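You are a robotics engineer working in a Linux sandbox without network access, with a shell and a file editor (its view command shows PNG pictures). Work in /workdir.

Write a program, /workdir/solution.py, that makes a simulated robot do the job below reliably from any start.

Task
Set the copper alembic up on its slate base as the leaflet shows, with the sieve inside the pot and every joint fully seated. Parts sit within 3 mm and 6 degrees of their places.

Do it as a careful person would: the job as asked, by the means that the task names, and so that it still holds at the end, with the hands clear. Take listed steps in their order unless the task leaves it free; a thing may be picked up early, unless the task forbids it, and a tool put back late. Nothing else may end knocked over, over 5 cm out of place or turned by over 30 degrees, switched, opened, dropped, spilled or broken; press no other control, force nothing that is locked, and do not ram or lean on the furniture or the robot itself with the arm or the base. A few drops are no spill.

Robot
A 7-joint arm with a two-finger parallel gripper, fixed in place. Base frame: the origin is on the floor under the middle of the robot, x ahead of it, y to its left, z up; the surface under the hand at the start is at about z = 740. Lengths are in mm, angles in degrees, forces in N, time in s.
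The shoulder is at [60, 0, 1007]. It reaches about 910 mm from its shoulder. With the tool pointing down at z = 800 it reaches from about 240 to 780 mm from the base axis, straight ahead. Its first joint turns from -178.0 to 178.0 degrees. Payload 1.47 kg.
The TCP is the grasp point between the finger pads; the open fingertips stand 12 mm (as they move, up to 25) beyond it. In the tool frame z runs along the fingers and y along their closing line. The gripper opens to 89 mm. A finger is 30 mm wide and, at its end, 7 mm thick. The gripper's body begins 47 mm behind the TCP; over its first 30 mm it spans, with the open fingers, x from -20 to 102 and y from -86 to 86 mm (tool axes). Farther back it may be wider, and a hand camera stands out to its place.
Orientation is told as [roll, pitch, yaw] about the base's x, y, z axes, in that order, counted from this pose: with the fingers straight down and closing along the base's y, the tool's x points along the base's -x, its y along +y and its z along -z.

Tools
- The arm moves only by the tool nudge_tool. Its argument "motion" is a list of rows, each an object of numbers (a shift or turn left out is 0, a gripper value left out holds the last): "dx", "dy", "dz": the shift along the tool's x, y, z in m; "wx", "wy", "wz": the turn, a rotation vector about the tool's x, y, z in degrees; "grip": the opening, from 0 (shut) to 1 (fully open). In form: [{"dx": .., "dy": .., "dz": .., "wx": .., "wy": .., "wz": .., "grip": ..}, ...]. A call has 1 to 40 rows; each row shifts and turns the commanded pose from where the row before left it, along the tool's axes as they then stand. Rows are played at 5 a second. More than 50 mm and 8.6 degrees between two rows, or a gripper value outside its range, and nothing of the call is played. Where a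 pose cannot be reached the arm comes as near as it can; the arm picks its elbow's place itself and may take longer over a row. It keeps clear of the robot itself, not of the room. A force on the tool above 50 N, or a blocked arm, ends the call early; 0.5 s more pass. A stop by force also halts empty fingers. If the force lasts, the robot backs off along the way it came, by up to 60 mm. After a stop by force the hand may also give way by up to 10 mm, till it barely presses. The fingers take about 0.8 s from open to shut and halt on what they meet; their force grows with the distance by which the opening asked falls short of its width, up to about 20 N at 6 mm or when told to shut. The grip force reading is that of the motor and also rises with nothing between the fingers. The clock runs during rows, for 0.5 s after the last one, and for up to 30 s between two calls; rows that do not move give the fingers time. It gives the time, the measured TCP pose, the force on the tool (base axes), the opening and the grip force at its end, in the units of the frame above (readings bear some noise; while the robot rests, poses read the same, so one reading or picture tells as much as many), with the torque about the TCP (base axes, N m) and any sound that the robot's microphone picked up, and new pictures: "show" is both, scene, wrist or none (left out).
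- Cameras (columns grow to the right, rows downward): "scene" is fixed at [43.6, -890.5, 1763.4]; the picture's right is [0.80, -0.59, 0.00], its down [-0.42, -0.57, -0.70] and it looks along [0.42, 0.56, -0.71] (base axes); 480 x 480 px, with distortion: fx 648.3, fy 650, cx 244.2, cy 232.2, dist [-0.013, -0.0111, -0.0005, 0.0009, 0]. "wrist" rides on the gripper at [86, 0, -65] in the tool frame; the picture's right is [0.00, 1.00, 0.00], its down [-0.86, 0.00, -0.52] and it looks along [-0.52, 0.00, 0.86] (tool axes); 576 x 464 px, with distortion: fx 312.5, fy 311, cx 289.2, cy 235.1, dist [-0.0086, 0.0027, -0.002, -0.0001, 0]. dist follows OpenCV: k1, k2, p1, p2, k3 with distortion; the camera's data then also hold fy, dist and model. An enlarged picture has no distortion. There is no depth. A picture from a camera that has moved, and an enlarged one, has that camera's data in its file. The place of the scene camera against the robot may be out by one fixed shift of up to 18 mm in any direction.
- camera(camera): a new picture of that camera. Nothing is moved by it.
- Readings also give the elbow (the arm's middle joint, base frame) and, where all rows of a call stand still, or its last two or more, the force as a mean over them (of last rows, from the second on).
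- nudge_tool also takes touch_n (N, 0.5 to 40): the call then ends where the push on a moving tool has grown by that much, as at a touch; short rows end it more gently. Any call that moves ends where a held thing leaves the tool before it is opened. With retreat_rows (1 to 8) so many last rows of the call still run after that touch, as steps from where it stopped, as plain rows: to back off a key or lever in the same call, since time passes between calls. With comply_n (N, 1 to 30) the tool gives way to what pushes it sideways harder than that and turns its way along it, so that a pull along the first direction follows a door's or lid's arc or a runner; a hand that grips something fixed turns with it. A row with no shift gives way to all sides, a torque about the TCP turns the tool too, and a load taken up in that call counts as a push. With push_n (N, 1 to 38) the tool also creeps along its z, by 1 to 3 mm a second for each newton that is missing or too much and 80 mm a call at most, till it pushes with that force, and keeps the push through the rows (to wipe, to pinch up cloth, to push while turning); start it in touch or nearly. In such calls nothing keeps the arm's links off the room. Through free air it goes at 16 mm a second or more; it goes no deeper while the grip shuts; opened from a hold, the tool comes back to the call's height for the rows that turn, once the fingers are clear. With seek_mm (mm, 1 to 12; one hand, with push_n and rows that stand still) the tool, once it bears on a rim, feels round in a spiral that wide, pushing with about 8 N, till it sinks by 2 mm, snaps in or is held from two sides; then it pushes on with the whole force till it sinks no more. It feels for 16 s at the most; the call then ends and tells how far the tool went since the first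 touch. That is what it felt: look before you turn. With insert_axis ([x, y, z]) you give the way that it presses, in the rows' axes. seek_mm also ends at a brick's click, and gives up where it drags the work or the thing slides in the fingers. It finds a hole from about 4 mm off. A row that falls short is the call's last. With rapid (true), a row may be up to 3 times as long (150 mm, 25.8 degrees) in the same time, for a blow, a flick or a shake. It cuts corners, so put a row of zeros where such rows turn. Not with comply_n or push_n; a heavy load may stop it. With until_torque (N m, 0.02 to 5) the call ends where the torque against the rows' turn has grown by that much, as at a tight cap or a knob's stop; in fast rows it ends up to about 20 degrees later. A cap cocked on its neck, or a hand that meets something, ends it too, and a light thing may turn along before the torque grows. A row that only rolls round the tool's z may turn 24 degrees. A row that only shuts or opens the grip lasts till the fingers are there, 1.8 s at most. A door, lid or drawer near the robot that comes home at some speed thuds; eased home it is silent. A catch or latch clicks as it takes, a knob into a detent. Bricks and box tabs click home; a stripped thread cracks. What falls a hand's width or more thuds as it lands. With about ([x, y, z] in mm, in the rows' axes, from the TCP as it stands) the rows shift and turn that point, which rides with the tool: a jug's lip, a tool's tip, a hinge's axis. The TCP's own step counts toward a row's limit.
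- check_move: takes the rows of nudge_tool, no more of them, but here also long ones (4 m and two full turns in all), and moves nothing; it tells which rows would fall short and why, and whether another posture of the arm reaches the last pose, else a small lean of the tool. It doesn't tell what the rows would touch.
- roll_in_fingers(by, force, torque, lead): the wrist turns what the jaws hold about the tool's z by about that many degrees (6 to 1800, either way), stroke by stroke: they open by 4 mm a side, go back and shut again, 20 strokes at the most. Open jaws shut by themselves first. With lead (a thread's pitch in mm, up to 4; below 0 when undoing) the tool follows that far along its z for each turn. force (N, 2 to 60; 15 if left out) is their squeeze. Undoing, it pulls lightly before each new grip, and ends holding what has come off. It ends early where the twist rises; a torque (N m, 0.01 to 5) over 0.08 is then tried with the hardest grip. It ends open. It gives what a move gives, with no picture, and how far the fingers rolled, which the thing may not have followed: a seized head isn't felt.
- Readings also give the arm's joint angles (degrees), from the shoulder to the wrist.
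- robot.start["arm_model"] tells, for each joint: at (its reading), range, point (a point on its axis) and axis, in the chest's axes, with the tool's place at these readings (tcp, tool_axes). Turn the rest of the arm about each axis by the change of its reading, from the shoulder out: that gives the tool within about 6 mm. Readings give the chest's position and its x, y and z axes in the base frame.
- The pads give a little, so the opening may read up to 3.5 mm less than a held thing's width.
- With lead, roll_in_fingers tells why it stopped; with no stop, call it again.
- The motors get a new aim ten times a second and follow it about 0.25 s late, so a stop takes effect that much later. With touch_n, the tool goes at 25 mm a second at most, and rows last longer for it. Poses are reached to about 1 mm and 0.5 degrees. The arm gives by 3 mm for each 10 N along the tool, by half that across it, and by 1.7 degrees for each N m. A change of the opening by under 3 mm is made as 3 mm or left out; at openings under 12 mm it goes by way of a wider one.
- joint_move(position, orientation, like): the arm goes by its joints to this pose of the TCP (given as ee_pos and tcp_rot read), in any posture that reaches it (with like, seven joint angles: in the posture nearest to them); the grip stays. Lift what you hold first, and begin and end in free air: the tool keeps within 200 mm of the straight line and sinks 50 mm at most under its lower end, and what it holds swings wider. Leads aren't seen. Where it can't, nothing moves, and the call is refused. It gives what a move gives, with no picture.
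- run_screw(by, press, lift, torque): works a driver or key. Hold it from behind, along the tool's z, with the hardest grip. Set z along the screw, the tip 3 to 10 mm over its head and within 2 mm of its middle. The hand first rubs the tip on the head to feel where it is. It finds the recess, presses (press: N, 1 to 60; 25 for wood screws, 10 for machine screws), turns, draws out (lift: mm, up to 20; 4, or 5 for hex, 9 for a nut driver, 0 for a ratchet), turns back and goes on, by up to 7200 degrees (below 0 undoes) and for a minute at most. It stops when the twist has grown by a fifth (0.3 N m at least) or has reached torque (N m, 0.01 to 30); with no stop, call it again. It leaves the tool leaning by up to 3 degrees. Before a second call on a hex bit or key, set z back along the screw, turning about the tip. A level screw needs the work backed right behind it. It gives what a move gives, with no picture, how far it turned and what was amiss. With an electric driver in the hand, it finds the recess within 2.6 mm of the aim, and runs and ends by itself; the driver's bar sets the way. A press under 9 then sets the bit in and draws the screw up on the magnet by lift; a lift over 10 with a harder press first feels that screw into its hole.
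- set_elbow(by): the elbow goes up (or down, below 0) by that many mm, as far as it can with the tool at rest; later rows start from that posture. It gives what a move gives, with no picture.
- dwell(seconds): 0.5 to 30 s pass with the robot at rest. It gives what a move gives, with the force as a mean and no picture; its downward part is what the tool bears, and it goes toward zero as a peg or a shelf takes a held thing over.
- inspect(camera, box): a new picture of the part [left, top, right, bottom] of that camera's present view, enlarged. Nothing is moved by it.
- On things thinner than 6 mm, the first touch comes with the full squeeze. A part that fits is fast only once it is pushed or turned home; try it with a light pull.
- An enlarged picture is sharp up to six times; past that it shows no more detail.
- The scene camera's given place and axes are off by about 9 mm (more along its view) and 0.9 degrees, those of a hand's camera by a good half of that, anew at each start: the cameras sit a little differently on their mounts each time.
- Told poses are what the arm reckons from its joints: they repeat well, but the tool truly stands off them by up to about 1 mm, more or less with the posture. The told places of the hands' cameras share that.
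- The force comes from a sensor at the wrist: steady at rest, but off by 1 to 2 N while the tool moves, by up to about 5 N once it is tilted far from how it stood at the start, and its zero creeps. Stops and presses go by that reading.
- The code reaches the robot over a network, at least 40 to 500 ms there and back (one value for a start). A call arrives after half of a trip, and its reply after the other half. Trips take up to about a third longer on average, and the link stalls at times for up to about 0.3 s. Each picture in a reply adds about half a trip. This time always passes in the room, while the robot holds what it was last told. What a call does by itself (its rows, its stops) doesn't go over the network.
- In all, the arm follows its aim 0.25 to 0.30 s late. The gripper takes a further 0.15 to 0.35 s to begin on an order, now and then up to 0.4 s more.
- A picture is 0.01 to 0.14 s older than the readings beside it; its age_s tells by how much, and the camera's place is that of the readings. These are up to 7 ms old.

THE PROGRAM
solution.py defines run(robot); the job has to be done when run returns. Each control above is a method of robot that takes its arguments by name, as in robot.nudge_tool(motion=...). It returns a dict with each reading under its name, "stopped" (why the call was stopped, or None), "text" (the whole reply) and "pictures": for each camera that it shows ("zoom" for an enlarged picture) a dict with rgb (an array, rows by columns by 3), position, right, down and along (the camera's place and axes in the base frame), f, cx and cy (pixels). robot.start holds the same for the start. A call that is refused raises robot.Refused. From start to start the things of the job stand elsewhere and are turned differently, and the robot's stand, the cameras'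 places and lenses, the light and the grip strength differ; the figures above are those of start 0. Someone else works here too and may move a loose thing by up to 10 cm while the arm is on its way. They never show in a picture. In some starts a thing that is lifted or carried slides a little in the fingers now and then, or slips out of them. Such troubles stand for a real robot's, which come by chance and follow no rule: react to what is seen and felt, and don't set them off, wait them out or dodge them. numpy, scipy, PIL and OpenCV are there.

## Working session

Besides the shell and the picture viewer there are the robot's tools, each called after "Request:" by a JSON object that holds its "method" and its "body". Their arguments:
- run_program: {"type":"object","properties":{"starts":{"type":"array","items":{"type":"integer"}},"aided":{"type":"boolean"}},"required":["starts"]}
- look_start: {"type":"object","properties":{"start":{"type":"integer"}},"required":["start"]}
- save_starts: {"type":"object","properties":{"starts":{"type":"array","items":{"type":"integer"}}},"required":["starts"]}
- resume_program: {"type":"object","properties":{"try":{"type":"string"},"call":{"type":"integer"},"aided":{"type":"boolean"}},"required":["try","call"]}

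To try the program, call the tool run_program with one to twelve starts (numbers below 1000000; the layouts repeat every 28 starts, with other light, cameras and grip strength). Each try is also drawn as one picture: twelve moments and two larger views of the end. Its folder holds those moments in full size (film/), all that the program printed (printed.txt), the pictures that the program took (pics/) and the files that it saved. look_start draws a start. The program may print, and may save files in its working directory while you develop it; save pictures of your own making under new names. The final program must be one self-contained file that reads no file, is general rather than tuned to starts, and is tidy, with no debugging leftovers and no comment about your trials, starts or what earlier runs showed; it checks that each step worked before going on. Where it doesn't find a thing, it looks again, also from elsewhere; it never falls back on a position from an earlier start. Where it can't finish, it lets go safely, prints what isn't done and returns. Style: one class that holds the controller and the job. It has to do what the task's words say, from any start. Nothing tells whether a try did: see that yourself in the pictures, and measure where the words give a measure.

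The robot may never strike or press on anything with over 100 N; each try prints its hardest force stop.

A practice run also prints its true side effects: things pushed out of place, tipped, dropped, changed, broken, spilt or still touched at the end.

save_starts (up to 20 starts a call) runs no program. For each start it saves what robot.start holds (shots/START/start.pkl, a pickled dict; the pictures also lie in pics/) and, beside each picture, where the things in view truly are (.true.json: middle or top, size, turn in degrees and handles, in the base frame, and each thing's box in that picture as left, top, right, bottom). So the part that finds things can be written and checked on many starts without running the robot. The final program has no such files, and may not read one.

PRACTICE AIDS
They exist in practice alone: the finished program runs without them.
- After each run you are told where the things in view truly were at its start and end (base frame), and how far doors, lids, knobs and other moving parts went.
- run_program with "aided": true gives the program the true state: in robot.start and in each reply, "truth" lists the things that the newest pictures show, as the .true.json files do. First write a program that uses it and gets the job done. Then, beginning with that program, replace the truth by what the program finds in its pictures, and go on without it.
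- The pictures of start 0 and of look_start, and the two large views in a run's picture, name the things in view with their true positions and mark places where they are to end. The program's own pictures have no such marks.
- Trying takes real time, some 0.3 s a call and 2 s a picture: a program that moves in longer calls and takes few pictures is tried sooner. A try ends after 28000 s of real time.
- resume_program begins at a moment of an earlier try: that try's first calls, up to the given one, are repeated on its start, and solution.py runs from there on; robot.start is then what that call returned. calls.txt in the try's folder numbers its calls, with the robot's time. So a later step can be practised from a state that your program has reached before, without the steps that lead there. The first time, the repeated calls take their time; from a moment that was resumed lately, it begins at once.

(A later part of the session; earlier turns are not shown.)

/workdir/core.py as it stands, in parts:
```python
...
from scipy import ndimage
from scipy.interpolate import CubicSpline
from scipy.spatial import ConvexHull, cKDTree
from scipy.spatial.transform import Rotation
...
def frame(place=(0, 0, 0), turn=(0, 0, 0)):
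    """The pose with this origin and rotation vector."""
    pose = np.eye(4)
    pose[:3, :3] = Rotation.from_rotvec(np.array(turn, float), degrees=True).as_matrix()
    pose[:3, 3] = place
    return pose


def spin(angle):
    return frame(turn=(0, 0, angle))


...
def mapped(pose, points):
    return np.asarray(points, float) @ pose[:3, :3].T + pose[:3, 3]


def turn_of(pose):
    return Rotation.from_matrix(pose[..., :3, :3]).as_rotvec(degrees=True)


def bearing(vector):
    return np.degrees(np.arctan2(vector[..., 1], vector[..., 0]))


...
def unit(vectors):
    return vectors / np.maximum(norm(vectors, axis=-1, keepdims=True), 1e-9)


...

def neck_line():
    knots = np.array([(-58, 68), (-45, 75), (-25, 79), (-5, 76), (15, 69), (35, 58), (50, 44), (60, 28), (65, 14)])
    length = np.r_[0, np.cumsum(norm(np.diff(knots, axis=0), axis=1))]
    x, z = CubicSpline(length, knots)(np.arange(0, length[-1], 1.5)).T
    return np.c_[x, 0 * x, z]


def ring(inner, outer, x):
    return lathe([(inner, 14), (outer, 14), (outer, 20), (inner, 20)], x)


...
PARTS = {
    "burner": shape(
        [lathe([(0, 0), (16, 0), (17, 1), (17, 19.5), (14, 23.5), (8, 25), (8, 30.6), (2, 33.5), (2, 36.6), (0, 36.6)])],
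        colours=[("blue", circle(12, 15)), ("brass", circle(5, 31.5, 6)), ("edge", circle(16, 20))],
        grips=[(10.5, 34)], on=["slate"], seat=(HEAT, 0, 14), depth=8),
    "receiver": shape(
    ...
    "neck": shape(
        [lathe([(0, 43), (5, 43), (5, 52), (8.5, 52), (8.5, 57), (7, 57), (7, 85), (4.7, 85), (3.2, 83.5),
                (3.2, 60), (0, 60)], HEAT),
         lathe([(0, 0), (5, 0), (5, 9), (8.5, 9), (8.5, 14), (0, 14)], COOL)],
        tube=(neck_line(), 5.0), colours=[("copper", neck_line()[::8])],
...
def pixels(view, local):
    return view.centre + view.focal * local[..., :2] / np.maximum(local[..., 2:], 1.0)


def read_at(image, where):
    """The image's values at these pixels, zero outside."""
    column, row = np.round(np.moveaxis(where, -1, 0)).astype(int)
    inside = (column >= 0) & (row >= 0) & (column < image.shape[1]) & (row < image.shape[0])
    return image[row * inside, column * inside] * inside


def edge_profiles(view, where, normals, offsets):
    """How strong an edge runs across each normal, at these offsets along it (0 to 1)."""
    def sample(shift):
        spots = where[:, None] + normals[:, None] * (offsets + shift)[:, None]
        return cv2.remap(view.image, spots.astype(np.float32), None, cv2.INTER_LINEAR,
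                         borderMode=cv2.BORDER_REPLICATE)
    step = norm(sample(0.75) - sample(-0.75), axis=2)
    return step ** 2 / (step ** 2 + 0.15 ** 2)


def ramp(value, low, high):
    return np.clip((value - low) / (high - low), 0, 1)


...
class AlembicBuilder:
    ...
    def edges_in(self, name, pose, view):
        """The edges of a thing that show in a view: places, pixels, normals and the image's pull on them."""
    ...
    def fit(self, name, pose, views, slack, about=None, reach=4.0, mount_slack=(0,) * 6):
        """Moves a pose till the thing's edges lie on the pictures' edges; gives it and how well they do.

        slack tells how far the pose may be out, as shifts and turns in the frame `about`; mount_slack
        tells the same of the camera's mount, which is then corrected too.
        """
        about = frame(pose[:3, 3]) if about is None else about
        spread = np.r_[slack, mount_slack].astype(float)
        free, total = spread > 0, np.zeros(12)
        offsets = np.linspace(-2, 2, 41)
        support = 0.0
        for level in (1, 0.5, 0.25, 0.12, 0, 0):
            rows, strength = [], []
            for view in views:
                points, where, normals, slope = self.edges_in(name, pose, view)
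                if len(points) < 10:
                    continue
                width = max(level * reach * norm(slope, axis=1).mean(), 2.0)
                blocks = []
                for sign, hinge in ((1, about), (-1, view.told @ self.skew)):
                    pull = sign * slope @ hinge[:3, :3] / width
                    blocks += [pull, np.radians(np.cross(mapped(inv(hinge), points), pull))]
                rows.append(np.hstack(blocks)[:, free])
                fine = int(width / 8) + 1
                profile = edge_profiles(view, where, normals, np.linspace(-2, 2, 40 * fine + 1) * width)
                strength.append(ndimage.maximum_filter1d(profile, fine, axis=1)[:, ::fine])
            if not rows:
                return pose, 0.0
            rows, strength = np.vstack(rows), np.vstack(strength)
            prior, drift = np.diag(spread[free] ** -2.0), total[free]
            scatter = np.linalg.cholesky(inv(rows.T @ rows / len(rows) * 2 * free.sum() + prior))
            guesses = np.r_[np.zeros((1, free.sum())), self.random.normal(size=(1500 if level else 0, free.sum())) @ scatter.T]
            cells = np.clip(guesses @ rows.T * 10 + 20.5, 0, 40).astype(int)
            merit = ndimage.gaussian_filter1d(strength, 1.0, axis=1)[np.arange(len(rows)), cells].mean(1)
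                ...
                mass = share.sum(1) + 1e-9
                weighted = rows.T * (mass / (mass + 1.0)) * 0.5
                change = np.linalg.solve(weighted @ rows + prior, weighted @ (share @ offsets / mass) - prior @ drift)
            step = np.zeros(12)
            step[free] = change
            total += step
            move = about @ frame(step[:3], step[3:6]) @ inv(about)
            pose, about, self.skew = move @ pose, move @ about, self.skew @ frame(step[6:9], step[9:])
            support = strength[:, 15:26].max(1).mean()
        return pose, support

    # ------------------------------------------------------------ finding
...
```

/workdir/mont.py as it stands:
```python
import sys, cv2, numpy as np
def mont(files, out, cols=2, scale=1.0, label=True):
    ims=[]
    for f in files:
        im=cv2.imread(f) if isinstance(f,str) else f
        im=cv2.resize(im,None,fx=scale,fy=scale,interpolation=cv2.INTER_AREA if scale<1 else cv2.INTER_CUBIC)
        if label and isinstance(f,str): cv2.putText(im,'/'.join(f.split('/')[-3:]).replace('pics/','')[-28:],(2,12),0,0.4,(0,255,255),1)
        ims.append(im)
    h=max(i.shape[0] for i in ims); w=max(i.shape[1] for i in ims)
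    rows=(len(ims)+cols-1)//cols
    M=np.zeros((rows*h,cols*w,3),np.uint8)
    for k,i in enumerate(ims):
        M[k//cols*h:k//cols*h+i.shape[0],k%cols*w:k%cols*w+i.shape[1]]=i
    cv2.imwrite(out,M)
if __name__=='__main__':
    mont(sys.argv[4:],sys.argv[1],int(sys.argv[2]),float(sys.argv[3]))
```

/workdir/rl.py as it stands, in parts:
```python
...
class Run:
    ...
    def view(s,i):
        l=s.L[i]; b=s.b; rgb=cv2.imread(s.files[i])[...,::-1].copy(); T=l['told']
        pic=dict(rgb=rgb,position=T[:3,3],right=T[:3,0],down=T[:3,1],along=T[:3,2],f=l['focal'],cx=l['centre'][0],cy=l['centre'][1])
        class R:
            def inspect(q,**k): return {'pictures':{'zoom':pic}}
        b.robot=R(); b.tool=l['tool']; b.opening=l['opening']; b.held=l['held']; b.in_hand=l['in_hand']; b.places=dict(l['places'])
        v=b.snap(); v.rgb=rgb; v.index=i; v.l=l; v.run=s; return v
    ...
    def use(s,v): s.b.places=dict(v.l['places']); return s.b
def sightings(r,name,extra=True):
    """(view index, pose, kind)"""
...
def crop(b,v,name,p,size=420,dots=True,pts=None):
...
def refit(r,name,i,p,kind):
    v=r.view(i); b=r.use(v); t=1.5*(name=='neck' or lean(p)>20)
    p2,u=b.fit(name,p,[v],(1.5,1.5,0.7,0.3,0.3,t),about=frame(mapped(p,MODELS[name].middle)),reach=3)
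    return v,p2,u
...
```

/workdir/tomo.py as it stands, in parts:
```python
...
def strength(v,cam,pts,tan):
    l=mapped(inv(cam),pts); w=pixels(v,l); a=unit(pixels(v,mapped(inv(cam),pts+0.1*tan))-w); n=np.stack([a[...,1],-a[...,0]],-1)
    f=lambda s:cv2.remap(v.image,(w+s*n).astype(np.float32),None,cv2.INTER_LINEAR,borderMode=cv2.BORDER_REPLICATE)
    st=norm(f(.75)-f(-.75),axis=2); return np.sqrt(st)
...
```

```bash
cd /workdir && cat > t15.py <<'E'
from rl import *
ims=[]
for name,d,idx in (('neck','010_start2',(91,92,94,112,113,114)),('neck','010_start20',(95,96,118)),('coil','010_start2',(16,17,19)),):
    r=Run('runs/'+d)
    for i,p,k in sightings(r,name):
        if i in idx:
            v,p2,u=refit(r,name,i,p,k); ims.append(crop(r.b,v,name,p2,480))
mont(ims,'tmp/m.png',4)
E
python3 t15.py
```

```text
(no output)
```

View /workdir/tmp/m.png

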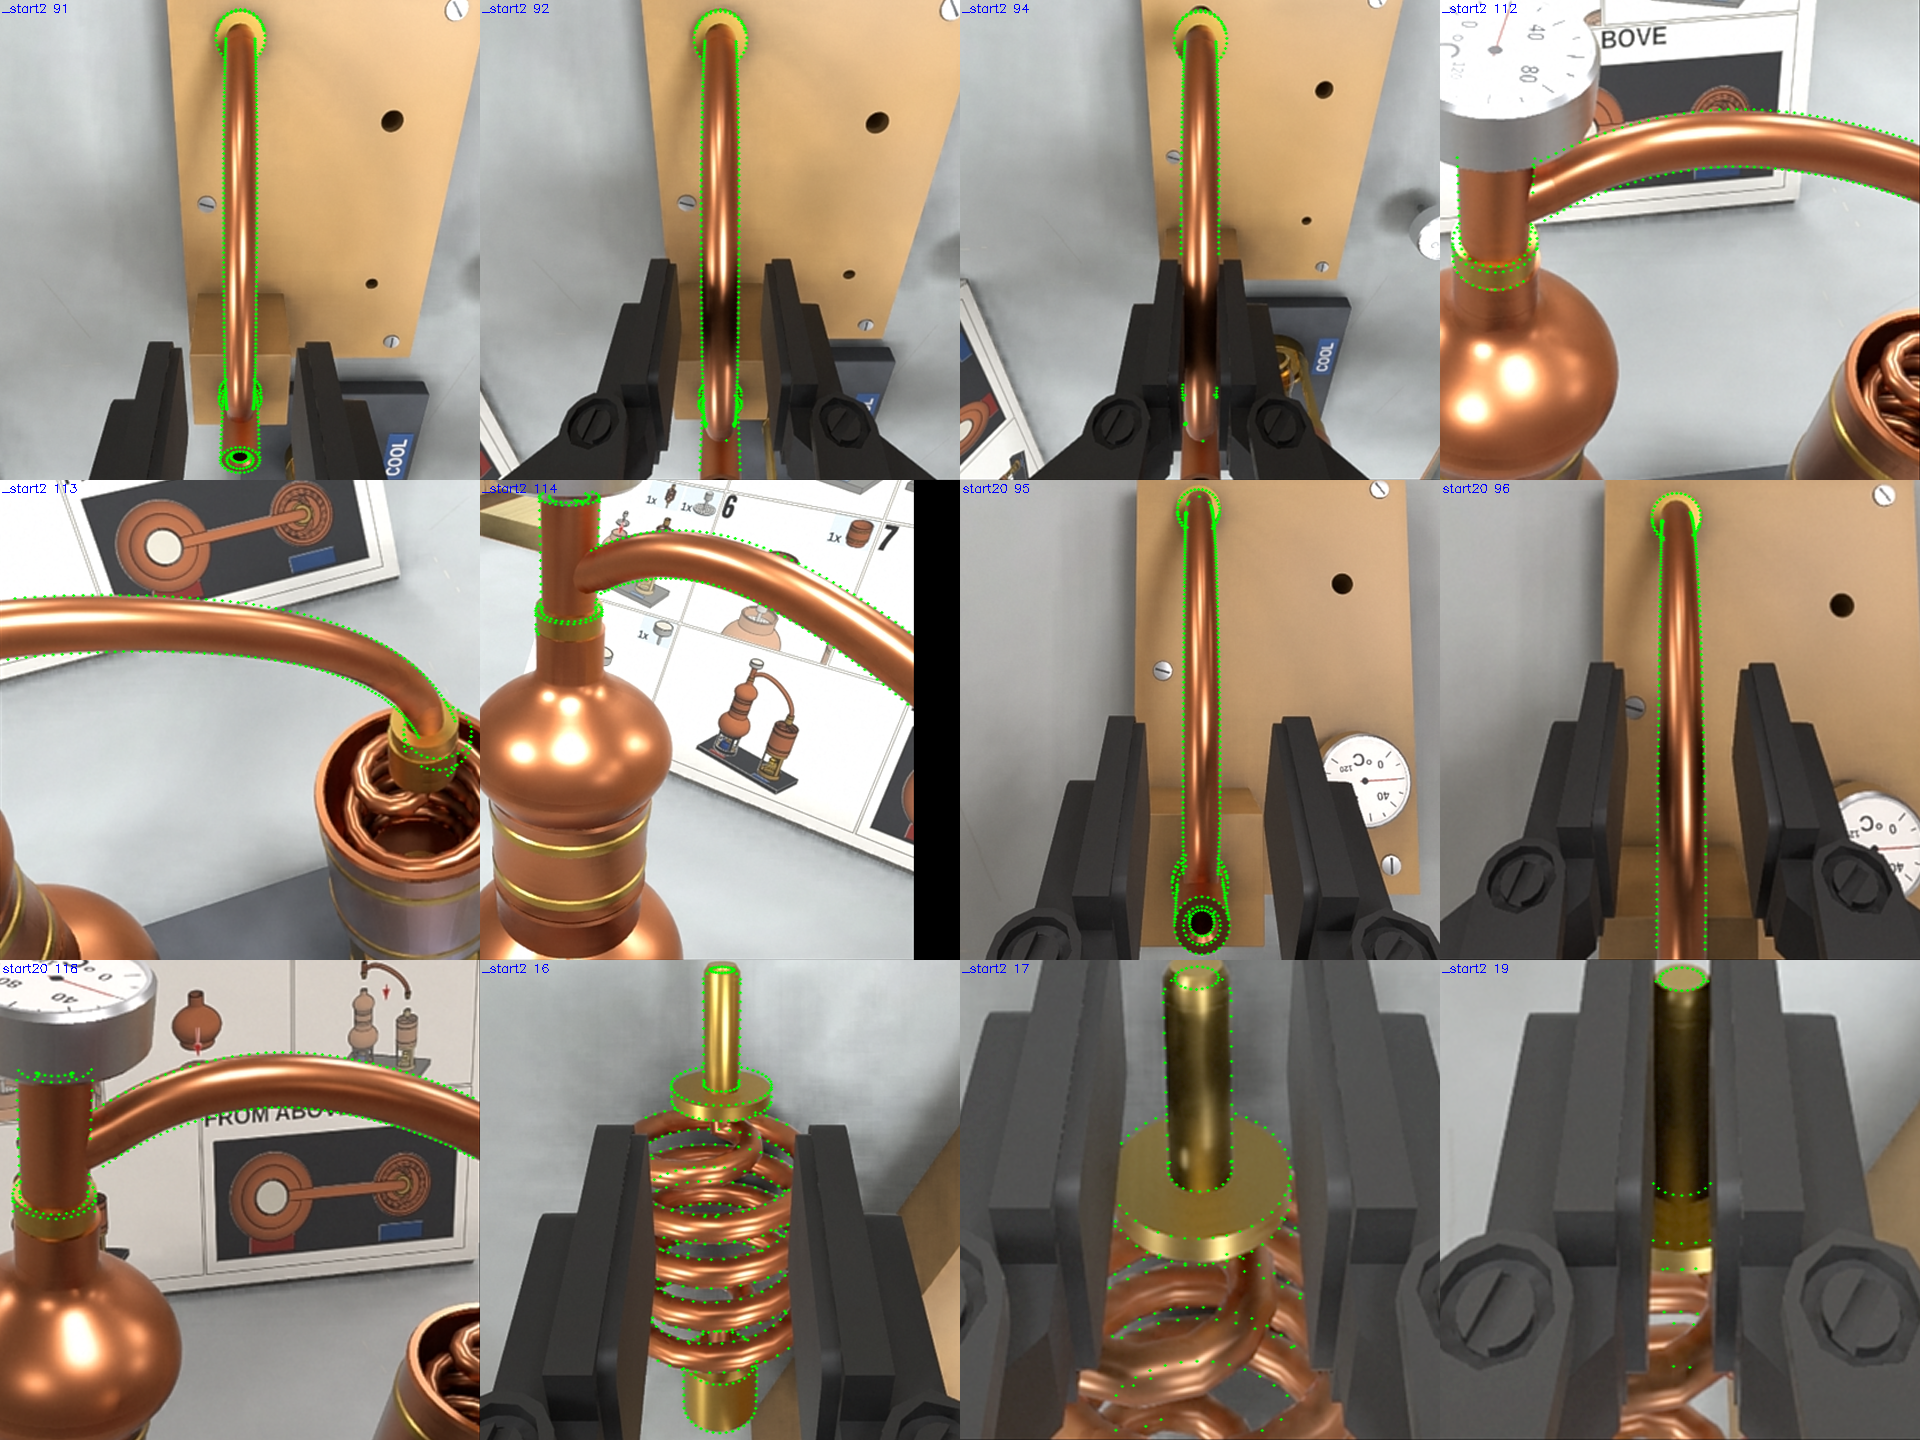

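```bash
cd /workdir && cat > t16.py <<'E'
from rl import *
import copy
from scipy.optimize import minimize
from tomo import strength
N=PARTS['neck']; tube=N.tube
G=[]
for d in ('010_start2','010_start20'):
    r=Run('runs/'+d); S=[(i,p) for i,p,k in sightings(r,'neck') if k=='extra']; V=[r.view(i) for i,p in S]; b=r.use(V[0])
    # towers
    out={}
    for n in ('pot','column','dome','bucket','coil','thermometer'):
        p,u=b.fit(n,b.places[n],V,(2,2,2,0,0,0),about=frame(mapped(b.places[n],PARTS[n].middle)),reach=3); b.places[n]=p
        print(n,mapped(inv(b.places['slate']),p[:3,3]).round(2),round(u,2),end='; ')
    a,c=b.places['dome'][:3,3],b.places['coil'][:3,3]
    p=frame((a+c)/2)@spin(bearing(c-a)); p[2,3]=a[2]+6
    N.tube=None
    p2,u=b.fit('neck',p,V,(.5,.5,.5,.3,.3,.3),about=frame(mapped(p,N.middle)),reach=2); N.tube=tube
    print('\nneck',mapped(inv(b.places['slate']),p2[:3,3]).round(2),u,turn_of(inv(p)@p2))
    G+=[(v,p,b,dict(b.places)) for v in V]
def line(k):
    length=np.r_[0,np.cumsum(norm(np.diff(k,axis=0),axis=1))]
    x,z=CubicSpline(length,k)(np.linspace(0,length[-1],110)).T; return np.c_[x,0*x,z]
K0=np.array([(-58, 68), (-45, 75), (-25, 79), (-5, 76), (15, 69), (35, 58), (50, 44), (60, 28), (65, 14)],float)
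L=line(K0); t=unit(np.gradient(L,axis=0)); nrm=np.c_[-t[:,2],0*t[:,0],t[:,0]]
D=np.arange(-5,5,0.1); E=np.zeros((2,len(D),len(L))); C=np.zeros((2,len(D),len(L)))
for v,p,b,pl in G:
    cam=v.told@b.skew; eye=mapped(inv(p),cam[:3,3]); ac=unit(np.cross(t,eye-L)); ac*=np.sign((ac*nrm).sum(1))[:,None]
    for j,side in enumerate((1,-1)):
        P=mapped(p,L+D[:,None,None]*nrm+side*5*ac); w=pixels(v,mapped(inv(cam),P)); ok=read_at(v.clear,w)
        S=strength(v,cam,P,(t@p[:3,:3].T)[None]); E[j]+=S*ok; C[j]+=ok
E/=np.maximum(C,1)
im=cv2.applyColorMap(np.clip(np.vstack(list(E)+[E.mean(0)])*400,0,255).astype(np.uint8),cv2.COLORMAP_INFERNO); im=cv2.resize(im,None,fx=8,fy=2)
best=D[ndimage.gaussian_filter(E.sum(0),(2,2)).argmax(0)]
for i in range(0,110,6): print(i,(L[i]+best[i]*nrm[i])[[0,2]].round(1),best[i].round(1),end=' | ')
ims=[im]
for v,p,b,pl in G:
    if v.index in (114,115,119): b.places=pl; ims.append(crop(b,v,'neck',p,600))
mont(ims,'tmp/m.png',2)
E
python3 t16.py
```

```text
pot [-63.02  -0.08  58.52] 0.65; column [-63.06   0.32 116.62] 0.64; dome [-63.57   0.24 152.85] 0.68; bucket [65.07 -0.19 73.61] 0.71; coil [64.89 -0.83 57.59] 0.78; thermometer [-6.4330e+01 -1.6000e-01  2.2438e+02] 0.56; 
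neck [  1.27   0.   159.5 ] 0.57076776 [ 0.07703389 -0.19109664  0.15758281]
pot [-65.32   0.73  57.93] 0.72; column [-64.82   0.94 115.64] 0.7; dome [-64.2    1.41 152.57] 0.74; bucket [65.37 -0.11 73.29] 0.72; coil [68.32 -1.92 83.63] 0.47; thermometer [-64.31   2.31 223.75] 0.61; 
neck [  0.56   0.78 158.8 ] 0.4912792 [ 0.15944013 -0.00452387  0.34614982]
0 [-58.3  68.5] 0.6 | 6 [-51.2  73.2] 0.9 | 12 [-43.1  76.1] 0.4 | 18 [-34.7  77.8] -0.2 | 24 [-26.3  78.3] -0.7 | 30 [-18.   77.6] -1.0 | 36 [-9.8 76.1] -1.1 | 42 [-1.7 73.8] -1.2 | 48 [ 6.3 71.1] -1.3 | 54 [14.  67.9] -1.4 | 60 [21.6 64.4] -1.4 | 66 [29.1 60.5] -1.2 | 72 [36.2 56.1] -0.8 | 78 [43.1 51.2] -0.1 | 84 [49.5 45.5] 0.6 | 90 [55.1 39.1] 1.2 | 96 [60.1 31.9] 1.8 | 102 [63.8 24.1] 2.0 | 108 [65.8 15.7] 1.2 | 
```

View /workdir/tmp/m.png

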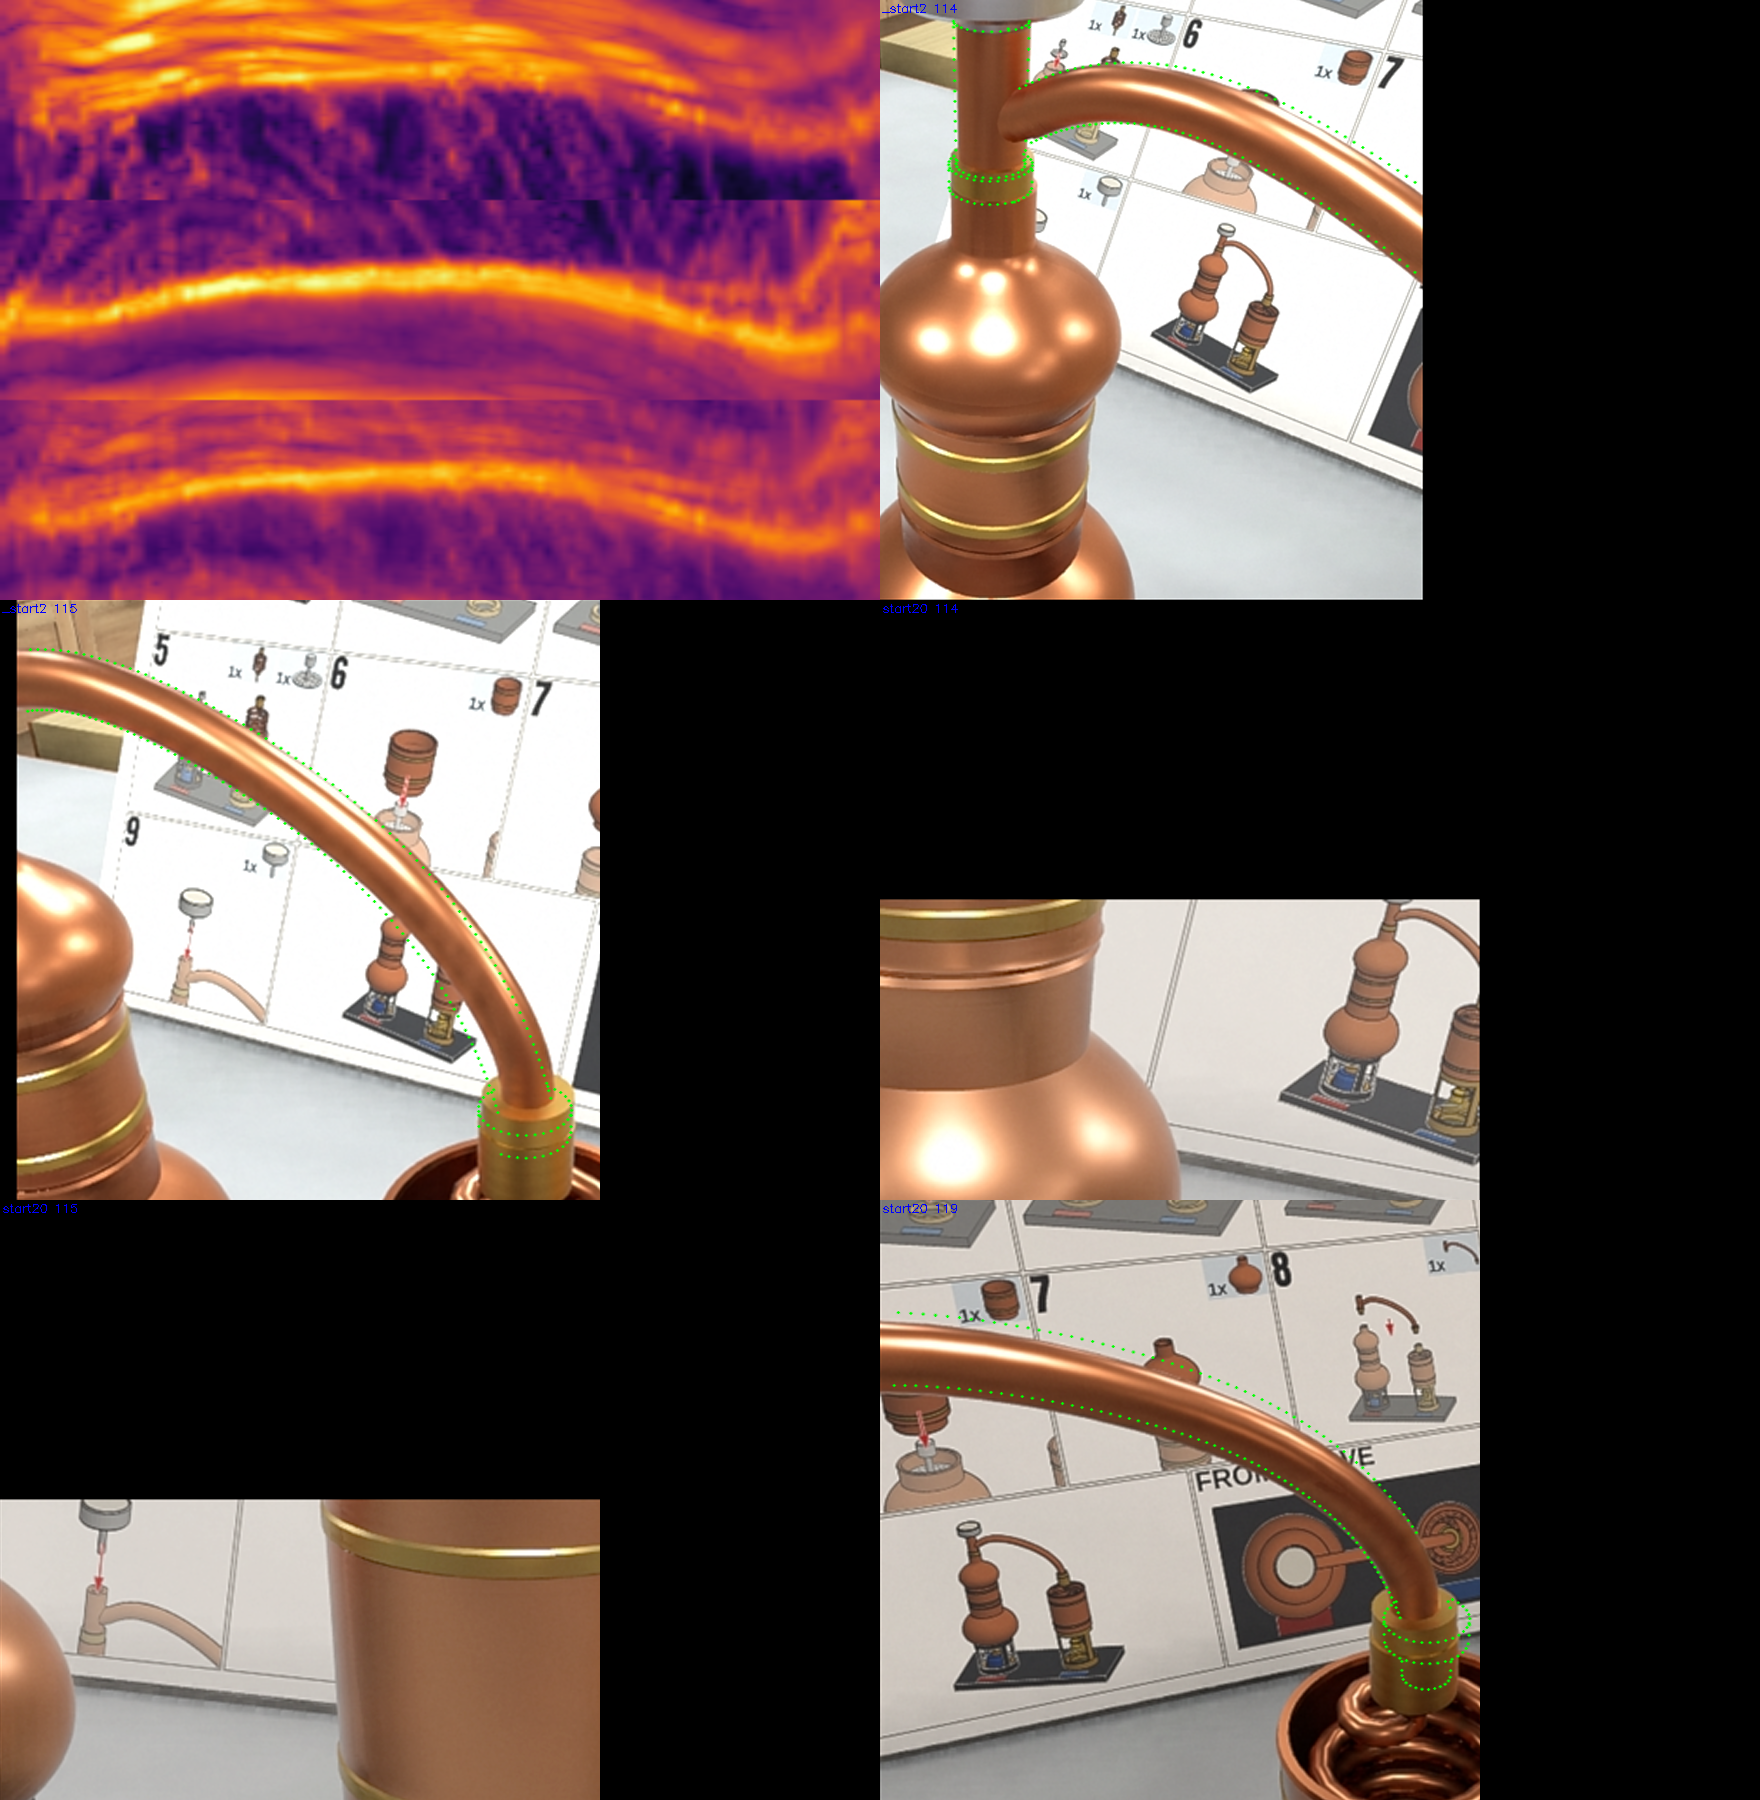

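```bash
cd /workdir && python3 - <<'E'
s=open('core.py').read()
def rep(a,b):
    global s
    assert s.count(a)==1,(a,s.count(a))
    s=s.replace(a,b)
rep("(0, 43), (5, 43), (5, 52), (8.5, 52), (8.5, 57), (7, 57)","(0, 42), (5, 42), (5, 52), (8.5, 52), (8.5, 58), (7, 58)")
rep("(5, 0), (5, 9), (8.5, 9), (8.5, 14), (0, 14)","(5, 0), (5, 10), (8.5, 10), (8.5, 16), (0, 16)")
open('core.py','w').write(s)
s=open('t16.py').read()
s=s.replace("a,c=b.places['dome'][:3,3],b.places['coil'][:3,3]","a,c=b.places['dome'][:3,3],b.places['coil' if d[-1]=='2' else 'bucket'][:3,3]; b.places.pop('coil')")
s=s.replace("G+=[(v,p,b,","G+=[(v,p2,b,")
s+='''
from scipy.optimize import least_squares
Q=(L+best[:,None]*nrm)[6:104][:,[0,2]]
def bez(k,n=400):
    u=np.linspace(0,1,n)[:,None]; P=np.array([(-65,k[0]),(k[1],k[2]),(65,k[3]),(65,16)]); return (1-u)**3*P[0]+3*u*(1-u)**2*P[1]+3*u*u*(1-u)*P[2]+u**3*P[3]
R=least_squares(lambda k:cKDTree(bez(k,4000)).query(Q)[0],[64,-40,100,60],diff_step=1e-3); print('\\nbez',R.x,np.abs(R.fun).max(),np.abs(R.fun).mean())
'''
open('t16.py','w').write(s)
E
python3 t16.py
```

```text
pot [-63.02  -0.08  58.52] 0.65; column [-63.06   0.32 116.62] 0.64; dome [-63.57   0.24 152.85] 0.68; bucket [65.07 -0.19 73.61] 0.71; coil [64.89 -0.79 57.48] 0.76; thermometer [-6.4330e+01 -1.6000e-01  2.2438e+02] 0.56; 
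neck [  1.01  -0.29 158.91] 0.5655719 [0.00087866 0.02400577 0.10075025]
pot [-65.32   0.73  57.93] 0.72; column [-64.82   0.94 115.64] 0.7; dome [-64.2    1.41 152.57] 0.74; bucket [65.37 -0.11 73.29] 0.72; coil [68.27 -1.92 83.48] 0.47; thermometer [-64.31   2.31 223.75] 0.61; 
neck [  0.25   0.84 158.62] 0.56243163 [-0.02863015  0.11476624 -0.06326394]
0 [-58.2  68.2] 0.3 | 6 [-50.8  72.5] 0.1 | 12 [-43.   75.8] -0.0 | 18 [-34.7  77.5] -0.5 | 24 [-26.3  78.1] -0.9 | 30 [-18.   77.4] -1.2 | 36 [-9.8 76. ] -1.2 | 42 [-1.7 73.8] -1.2 | 48 [ 6.3 71.2] -1.2 | 54 [14.1 68. ] -1.3 | 60 [21.7 64.5] -1.3 | 66 [29.1 60.5] -1.2 | 72 [36.2 56.1] -0.8 | 78 [43.  51.1] -0.3 | 84 [49.3 45.4] 0.4 | 90 [55. 39.] 1.0 | 96 [60.  31.9] 1.7 | 102 [63.5 24. ] 1.6 | 108 [65.3 15.5] 0.7 | 
bez [ 58.60479108 -39.13684127 105.99304806  55.90267489] 0.24069359563521844 0.1206269770406374
```

```bash
cd /workdir && python3 - <<'E'
s=open('core.py').read()
def rep(a,b):
    global s
    assert s.count(a)==1,(a,s.count(a))
    s=s.replace(a,b)
i=s.index("def neck_line():"); j=s.index("def ring(")
s=s[:i]+'''def neck_line():
    share = np.linspace(0.08, 1, 100)[:, None]
    weights = np.array([1, 3, 3, 1]) * share ** np.arange(4) * (1 - share) ** np.arange(4)[::-1]
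    return weights @ [(-65, 0, 58.6), (-39.1, 0, 106), (65, 0, 55.9), (65, 0, 16)]


'''+s[j:]
rep("from scipy.interpolate import CubicSpline\n","")
i=s.index("def edge_profiles("); j=s.index("def ramp(")
s=s[:i]+'''def colour_steps(view, where, normals, offsets, directions):
    """How much the colour changes in the directions, at these offsets along each normal."""
    def sample(shift):
        spots = where[:, None] + normals[:, None] * offsets[:, None] + shift * directions[:, None]
        return cv2.remap(view.image, spots.astype(np.float32), None, cv2.INTER_LINEAR,
                         borderMode=cv2.BORDER_REPLICATE)
    return norm(sample(0.75) - sample(-0.75), axis=2)


def edge_match(view, where, normals, tolerance):
    """For each spot, how well a sharp edge runs just through it and just across its normal (0 to 1)."""
    offsets = np.linspace(-3, 3, 19) * tolerance
    across = colour_steps(view, where, normals, offsets, normals)
    along = colour_steps(view, where, normals, offsets[6:13], normals[:, ::-1] * (1, -1))
    near = across[:, 6:13]
    aligned = (near ** 2 / (near ** 2 + 12 * along ** 2 + 0.06 ** 2)).max(1)
    return aligned * (near.max(1) / (across.max(1) + 1e-6)) ** 5


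'''+s[j:]
rep('''                profile = edge_profiles(view, where, normals, np.linspace(-2, 2, 40 * fine + 1) * width)
                strength.append(ndimage.maximum_filter1d(profile, fine, axis=1)[:, ::fine])''','''                power = colour_steps(view, where, normals, np.linspace(-2, 2, 40 * fine + 1) * width, normals) ** 2
                strength.append(ndimage.maximum_filter1d(power / (power + 0.15 ** 2), fine, axis=1)[:, ::fine])''')
rep('''            support = strength[:, 15:26].max(1).mean()
        return pose, support
''','''        return pose, self.support(name, pose, views)

    def support(self, name, pose, views):
        """The share of a thing's edges that the views bear out."""
        matches = [np.zeros(10)]
        for view in views:
            _, where, normals, slope = self.edges_in(name, pose, view)
            if len(where):
                matches.append(edge_match(view, where, normals, max(0.55, 0.3 * norm(slope, axis=1).mean())))
        return np.concatenate(matches).mean()
''')
rep("        support = 0.0\n        for level","        for level")
open('core.py','w').write(s)
E
cat > t17.py <<'E'
from rl import *
import multiprocessing as mp
RUNS=[Run('runs/'+d) for d in ('009_start4','010_start0','010_start2','010_start20')]
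def one(name):
    o={'look':[],'hand':[]}; X=[]; rng=np.random.default_rng(0)
    for r in RUNS:
        for i,p,k in sightings(r,name,False):
            v,p2,u=refit(r,name,i,p,k); o[k].append(round(u*100))
            if k=='look':
                a=rng.uniform(0,6.28); d=rng.uniform(10,25)
                _,u=r.b.fit(name,frame((d*np.cos(a),d*np.sin(a),0))@p2,[v],(3,3,0,0,0,0),reach=4.5); X.append(round(u*100))
    return f"{name} look {sorted(o['look'])} hand {sorted(o['hand'])} off {sorted(X)[-6:]}"
if __name__=='__main__':
    for o in mp.Pool(2).map(one,list(PARTS)): print(o)
E
export OMP_NUM_THREADS=1 OPENBLAS_NUM_THREADS=1; python3 t17.py
```

```text
burner look [53, 53, 53, 54, 54, 54, 55, 56, 58, 58, 59, 64] hand [47, 47, 48, 48, 49, 51, 51, 53, 55, 55, 57, 58] off [9, 9, 10, 10, 14, 22]
receiver look [56, 57, 59, 60, 60, 61, 61, 62, 63, 64, 65, 67] hand [43, 45, 46, 49, 51, 51, 52, 53, 54, 55, 58, 61] off [13, 14, 14, 14, 19, 29]
stove look [61, 62, 66, 67, 67, 68, 69, 70, 71, 71, 72, 73] hand [66, 66, 67, 67, 67, 68, 69, 70, 70] off [13, 13, 14, 14, 14, 15]
stand look [64, 65, 67, 71, 72, 73, 74, 74, 74, 75, 75, 75, 76, 81] hand [63, 63, 63, 65, 65, 66, 69, 70, 71, 73, 74] off [20, 23, 65, 72, 73, 74]
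pot look [53, 54, 54, 55, 55, 56, 56, 57, 58, 59, 59, 59, 60, 60, 62] hand [57, 58, 59, 59, 59, 59, 60, 60, 60] off [13, 14, 54, 55, 55, 57]
bucket look [59, 62, 62, 63, 63, 69, 70, 75, 79] hand [59, 66, 72, 75, 75, 79, 79, 80, 84] off [10, 10, 23, 62, 63, 79]
sieve look [57, 60, 63, 63, 65, 66, 67, 68, 74] hand [48, 49, 54, 55, 56, 59, 60, 62, 66] off [9, 9, 12, 13, 14, 15]
coil look [46, 49, 49, 50, 50, 50, 52, 53, 54, 55, 59, 65] hand [27, 28, 35, 47, 47, 48, 48, 49, 51, 53, 53, 54] off [21, 22, 22, 23, 25, 25]
column look [41, 44, 45, 48, 48, 51, 54, 56, 59, 59, 63, 64] hand [60, 61, 63, 63, 64, 65, 65, 65, 66] off [12, 12, 29, 51, 63, 64]
dome look [20, 58, 70, 71, 71, 73, 73, 73, 73, 74, 75] hand [71, 72, 72, 74, 75, 75, 76, 77, 77] off [7, 7, 8, 9, 11, 12]
neck look [54, 57, 61, 62, 63, 63, 64, 64, 66, 67] hand [50, 56, 57, 62, 65, 65, 69, 73] off [25, 33, 34, 35, 37, 38]
thermometer look [38, 40, 42, 48, 52, 55, 56, 63] hand [45, 46, 47, 48, 48, 51, 53, 57, 60] off [5, 5, 6, 7, 7, 9]
```

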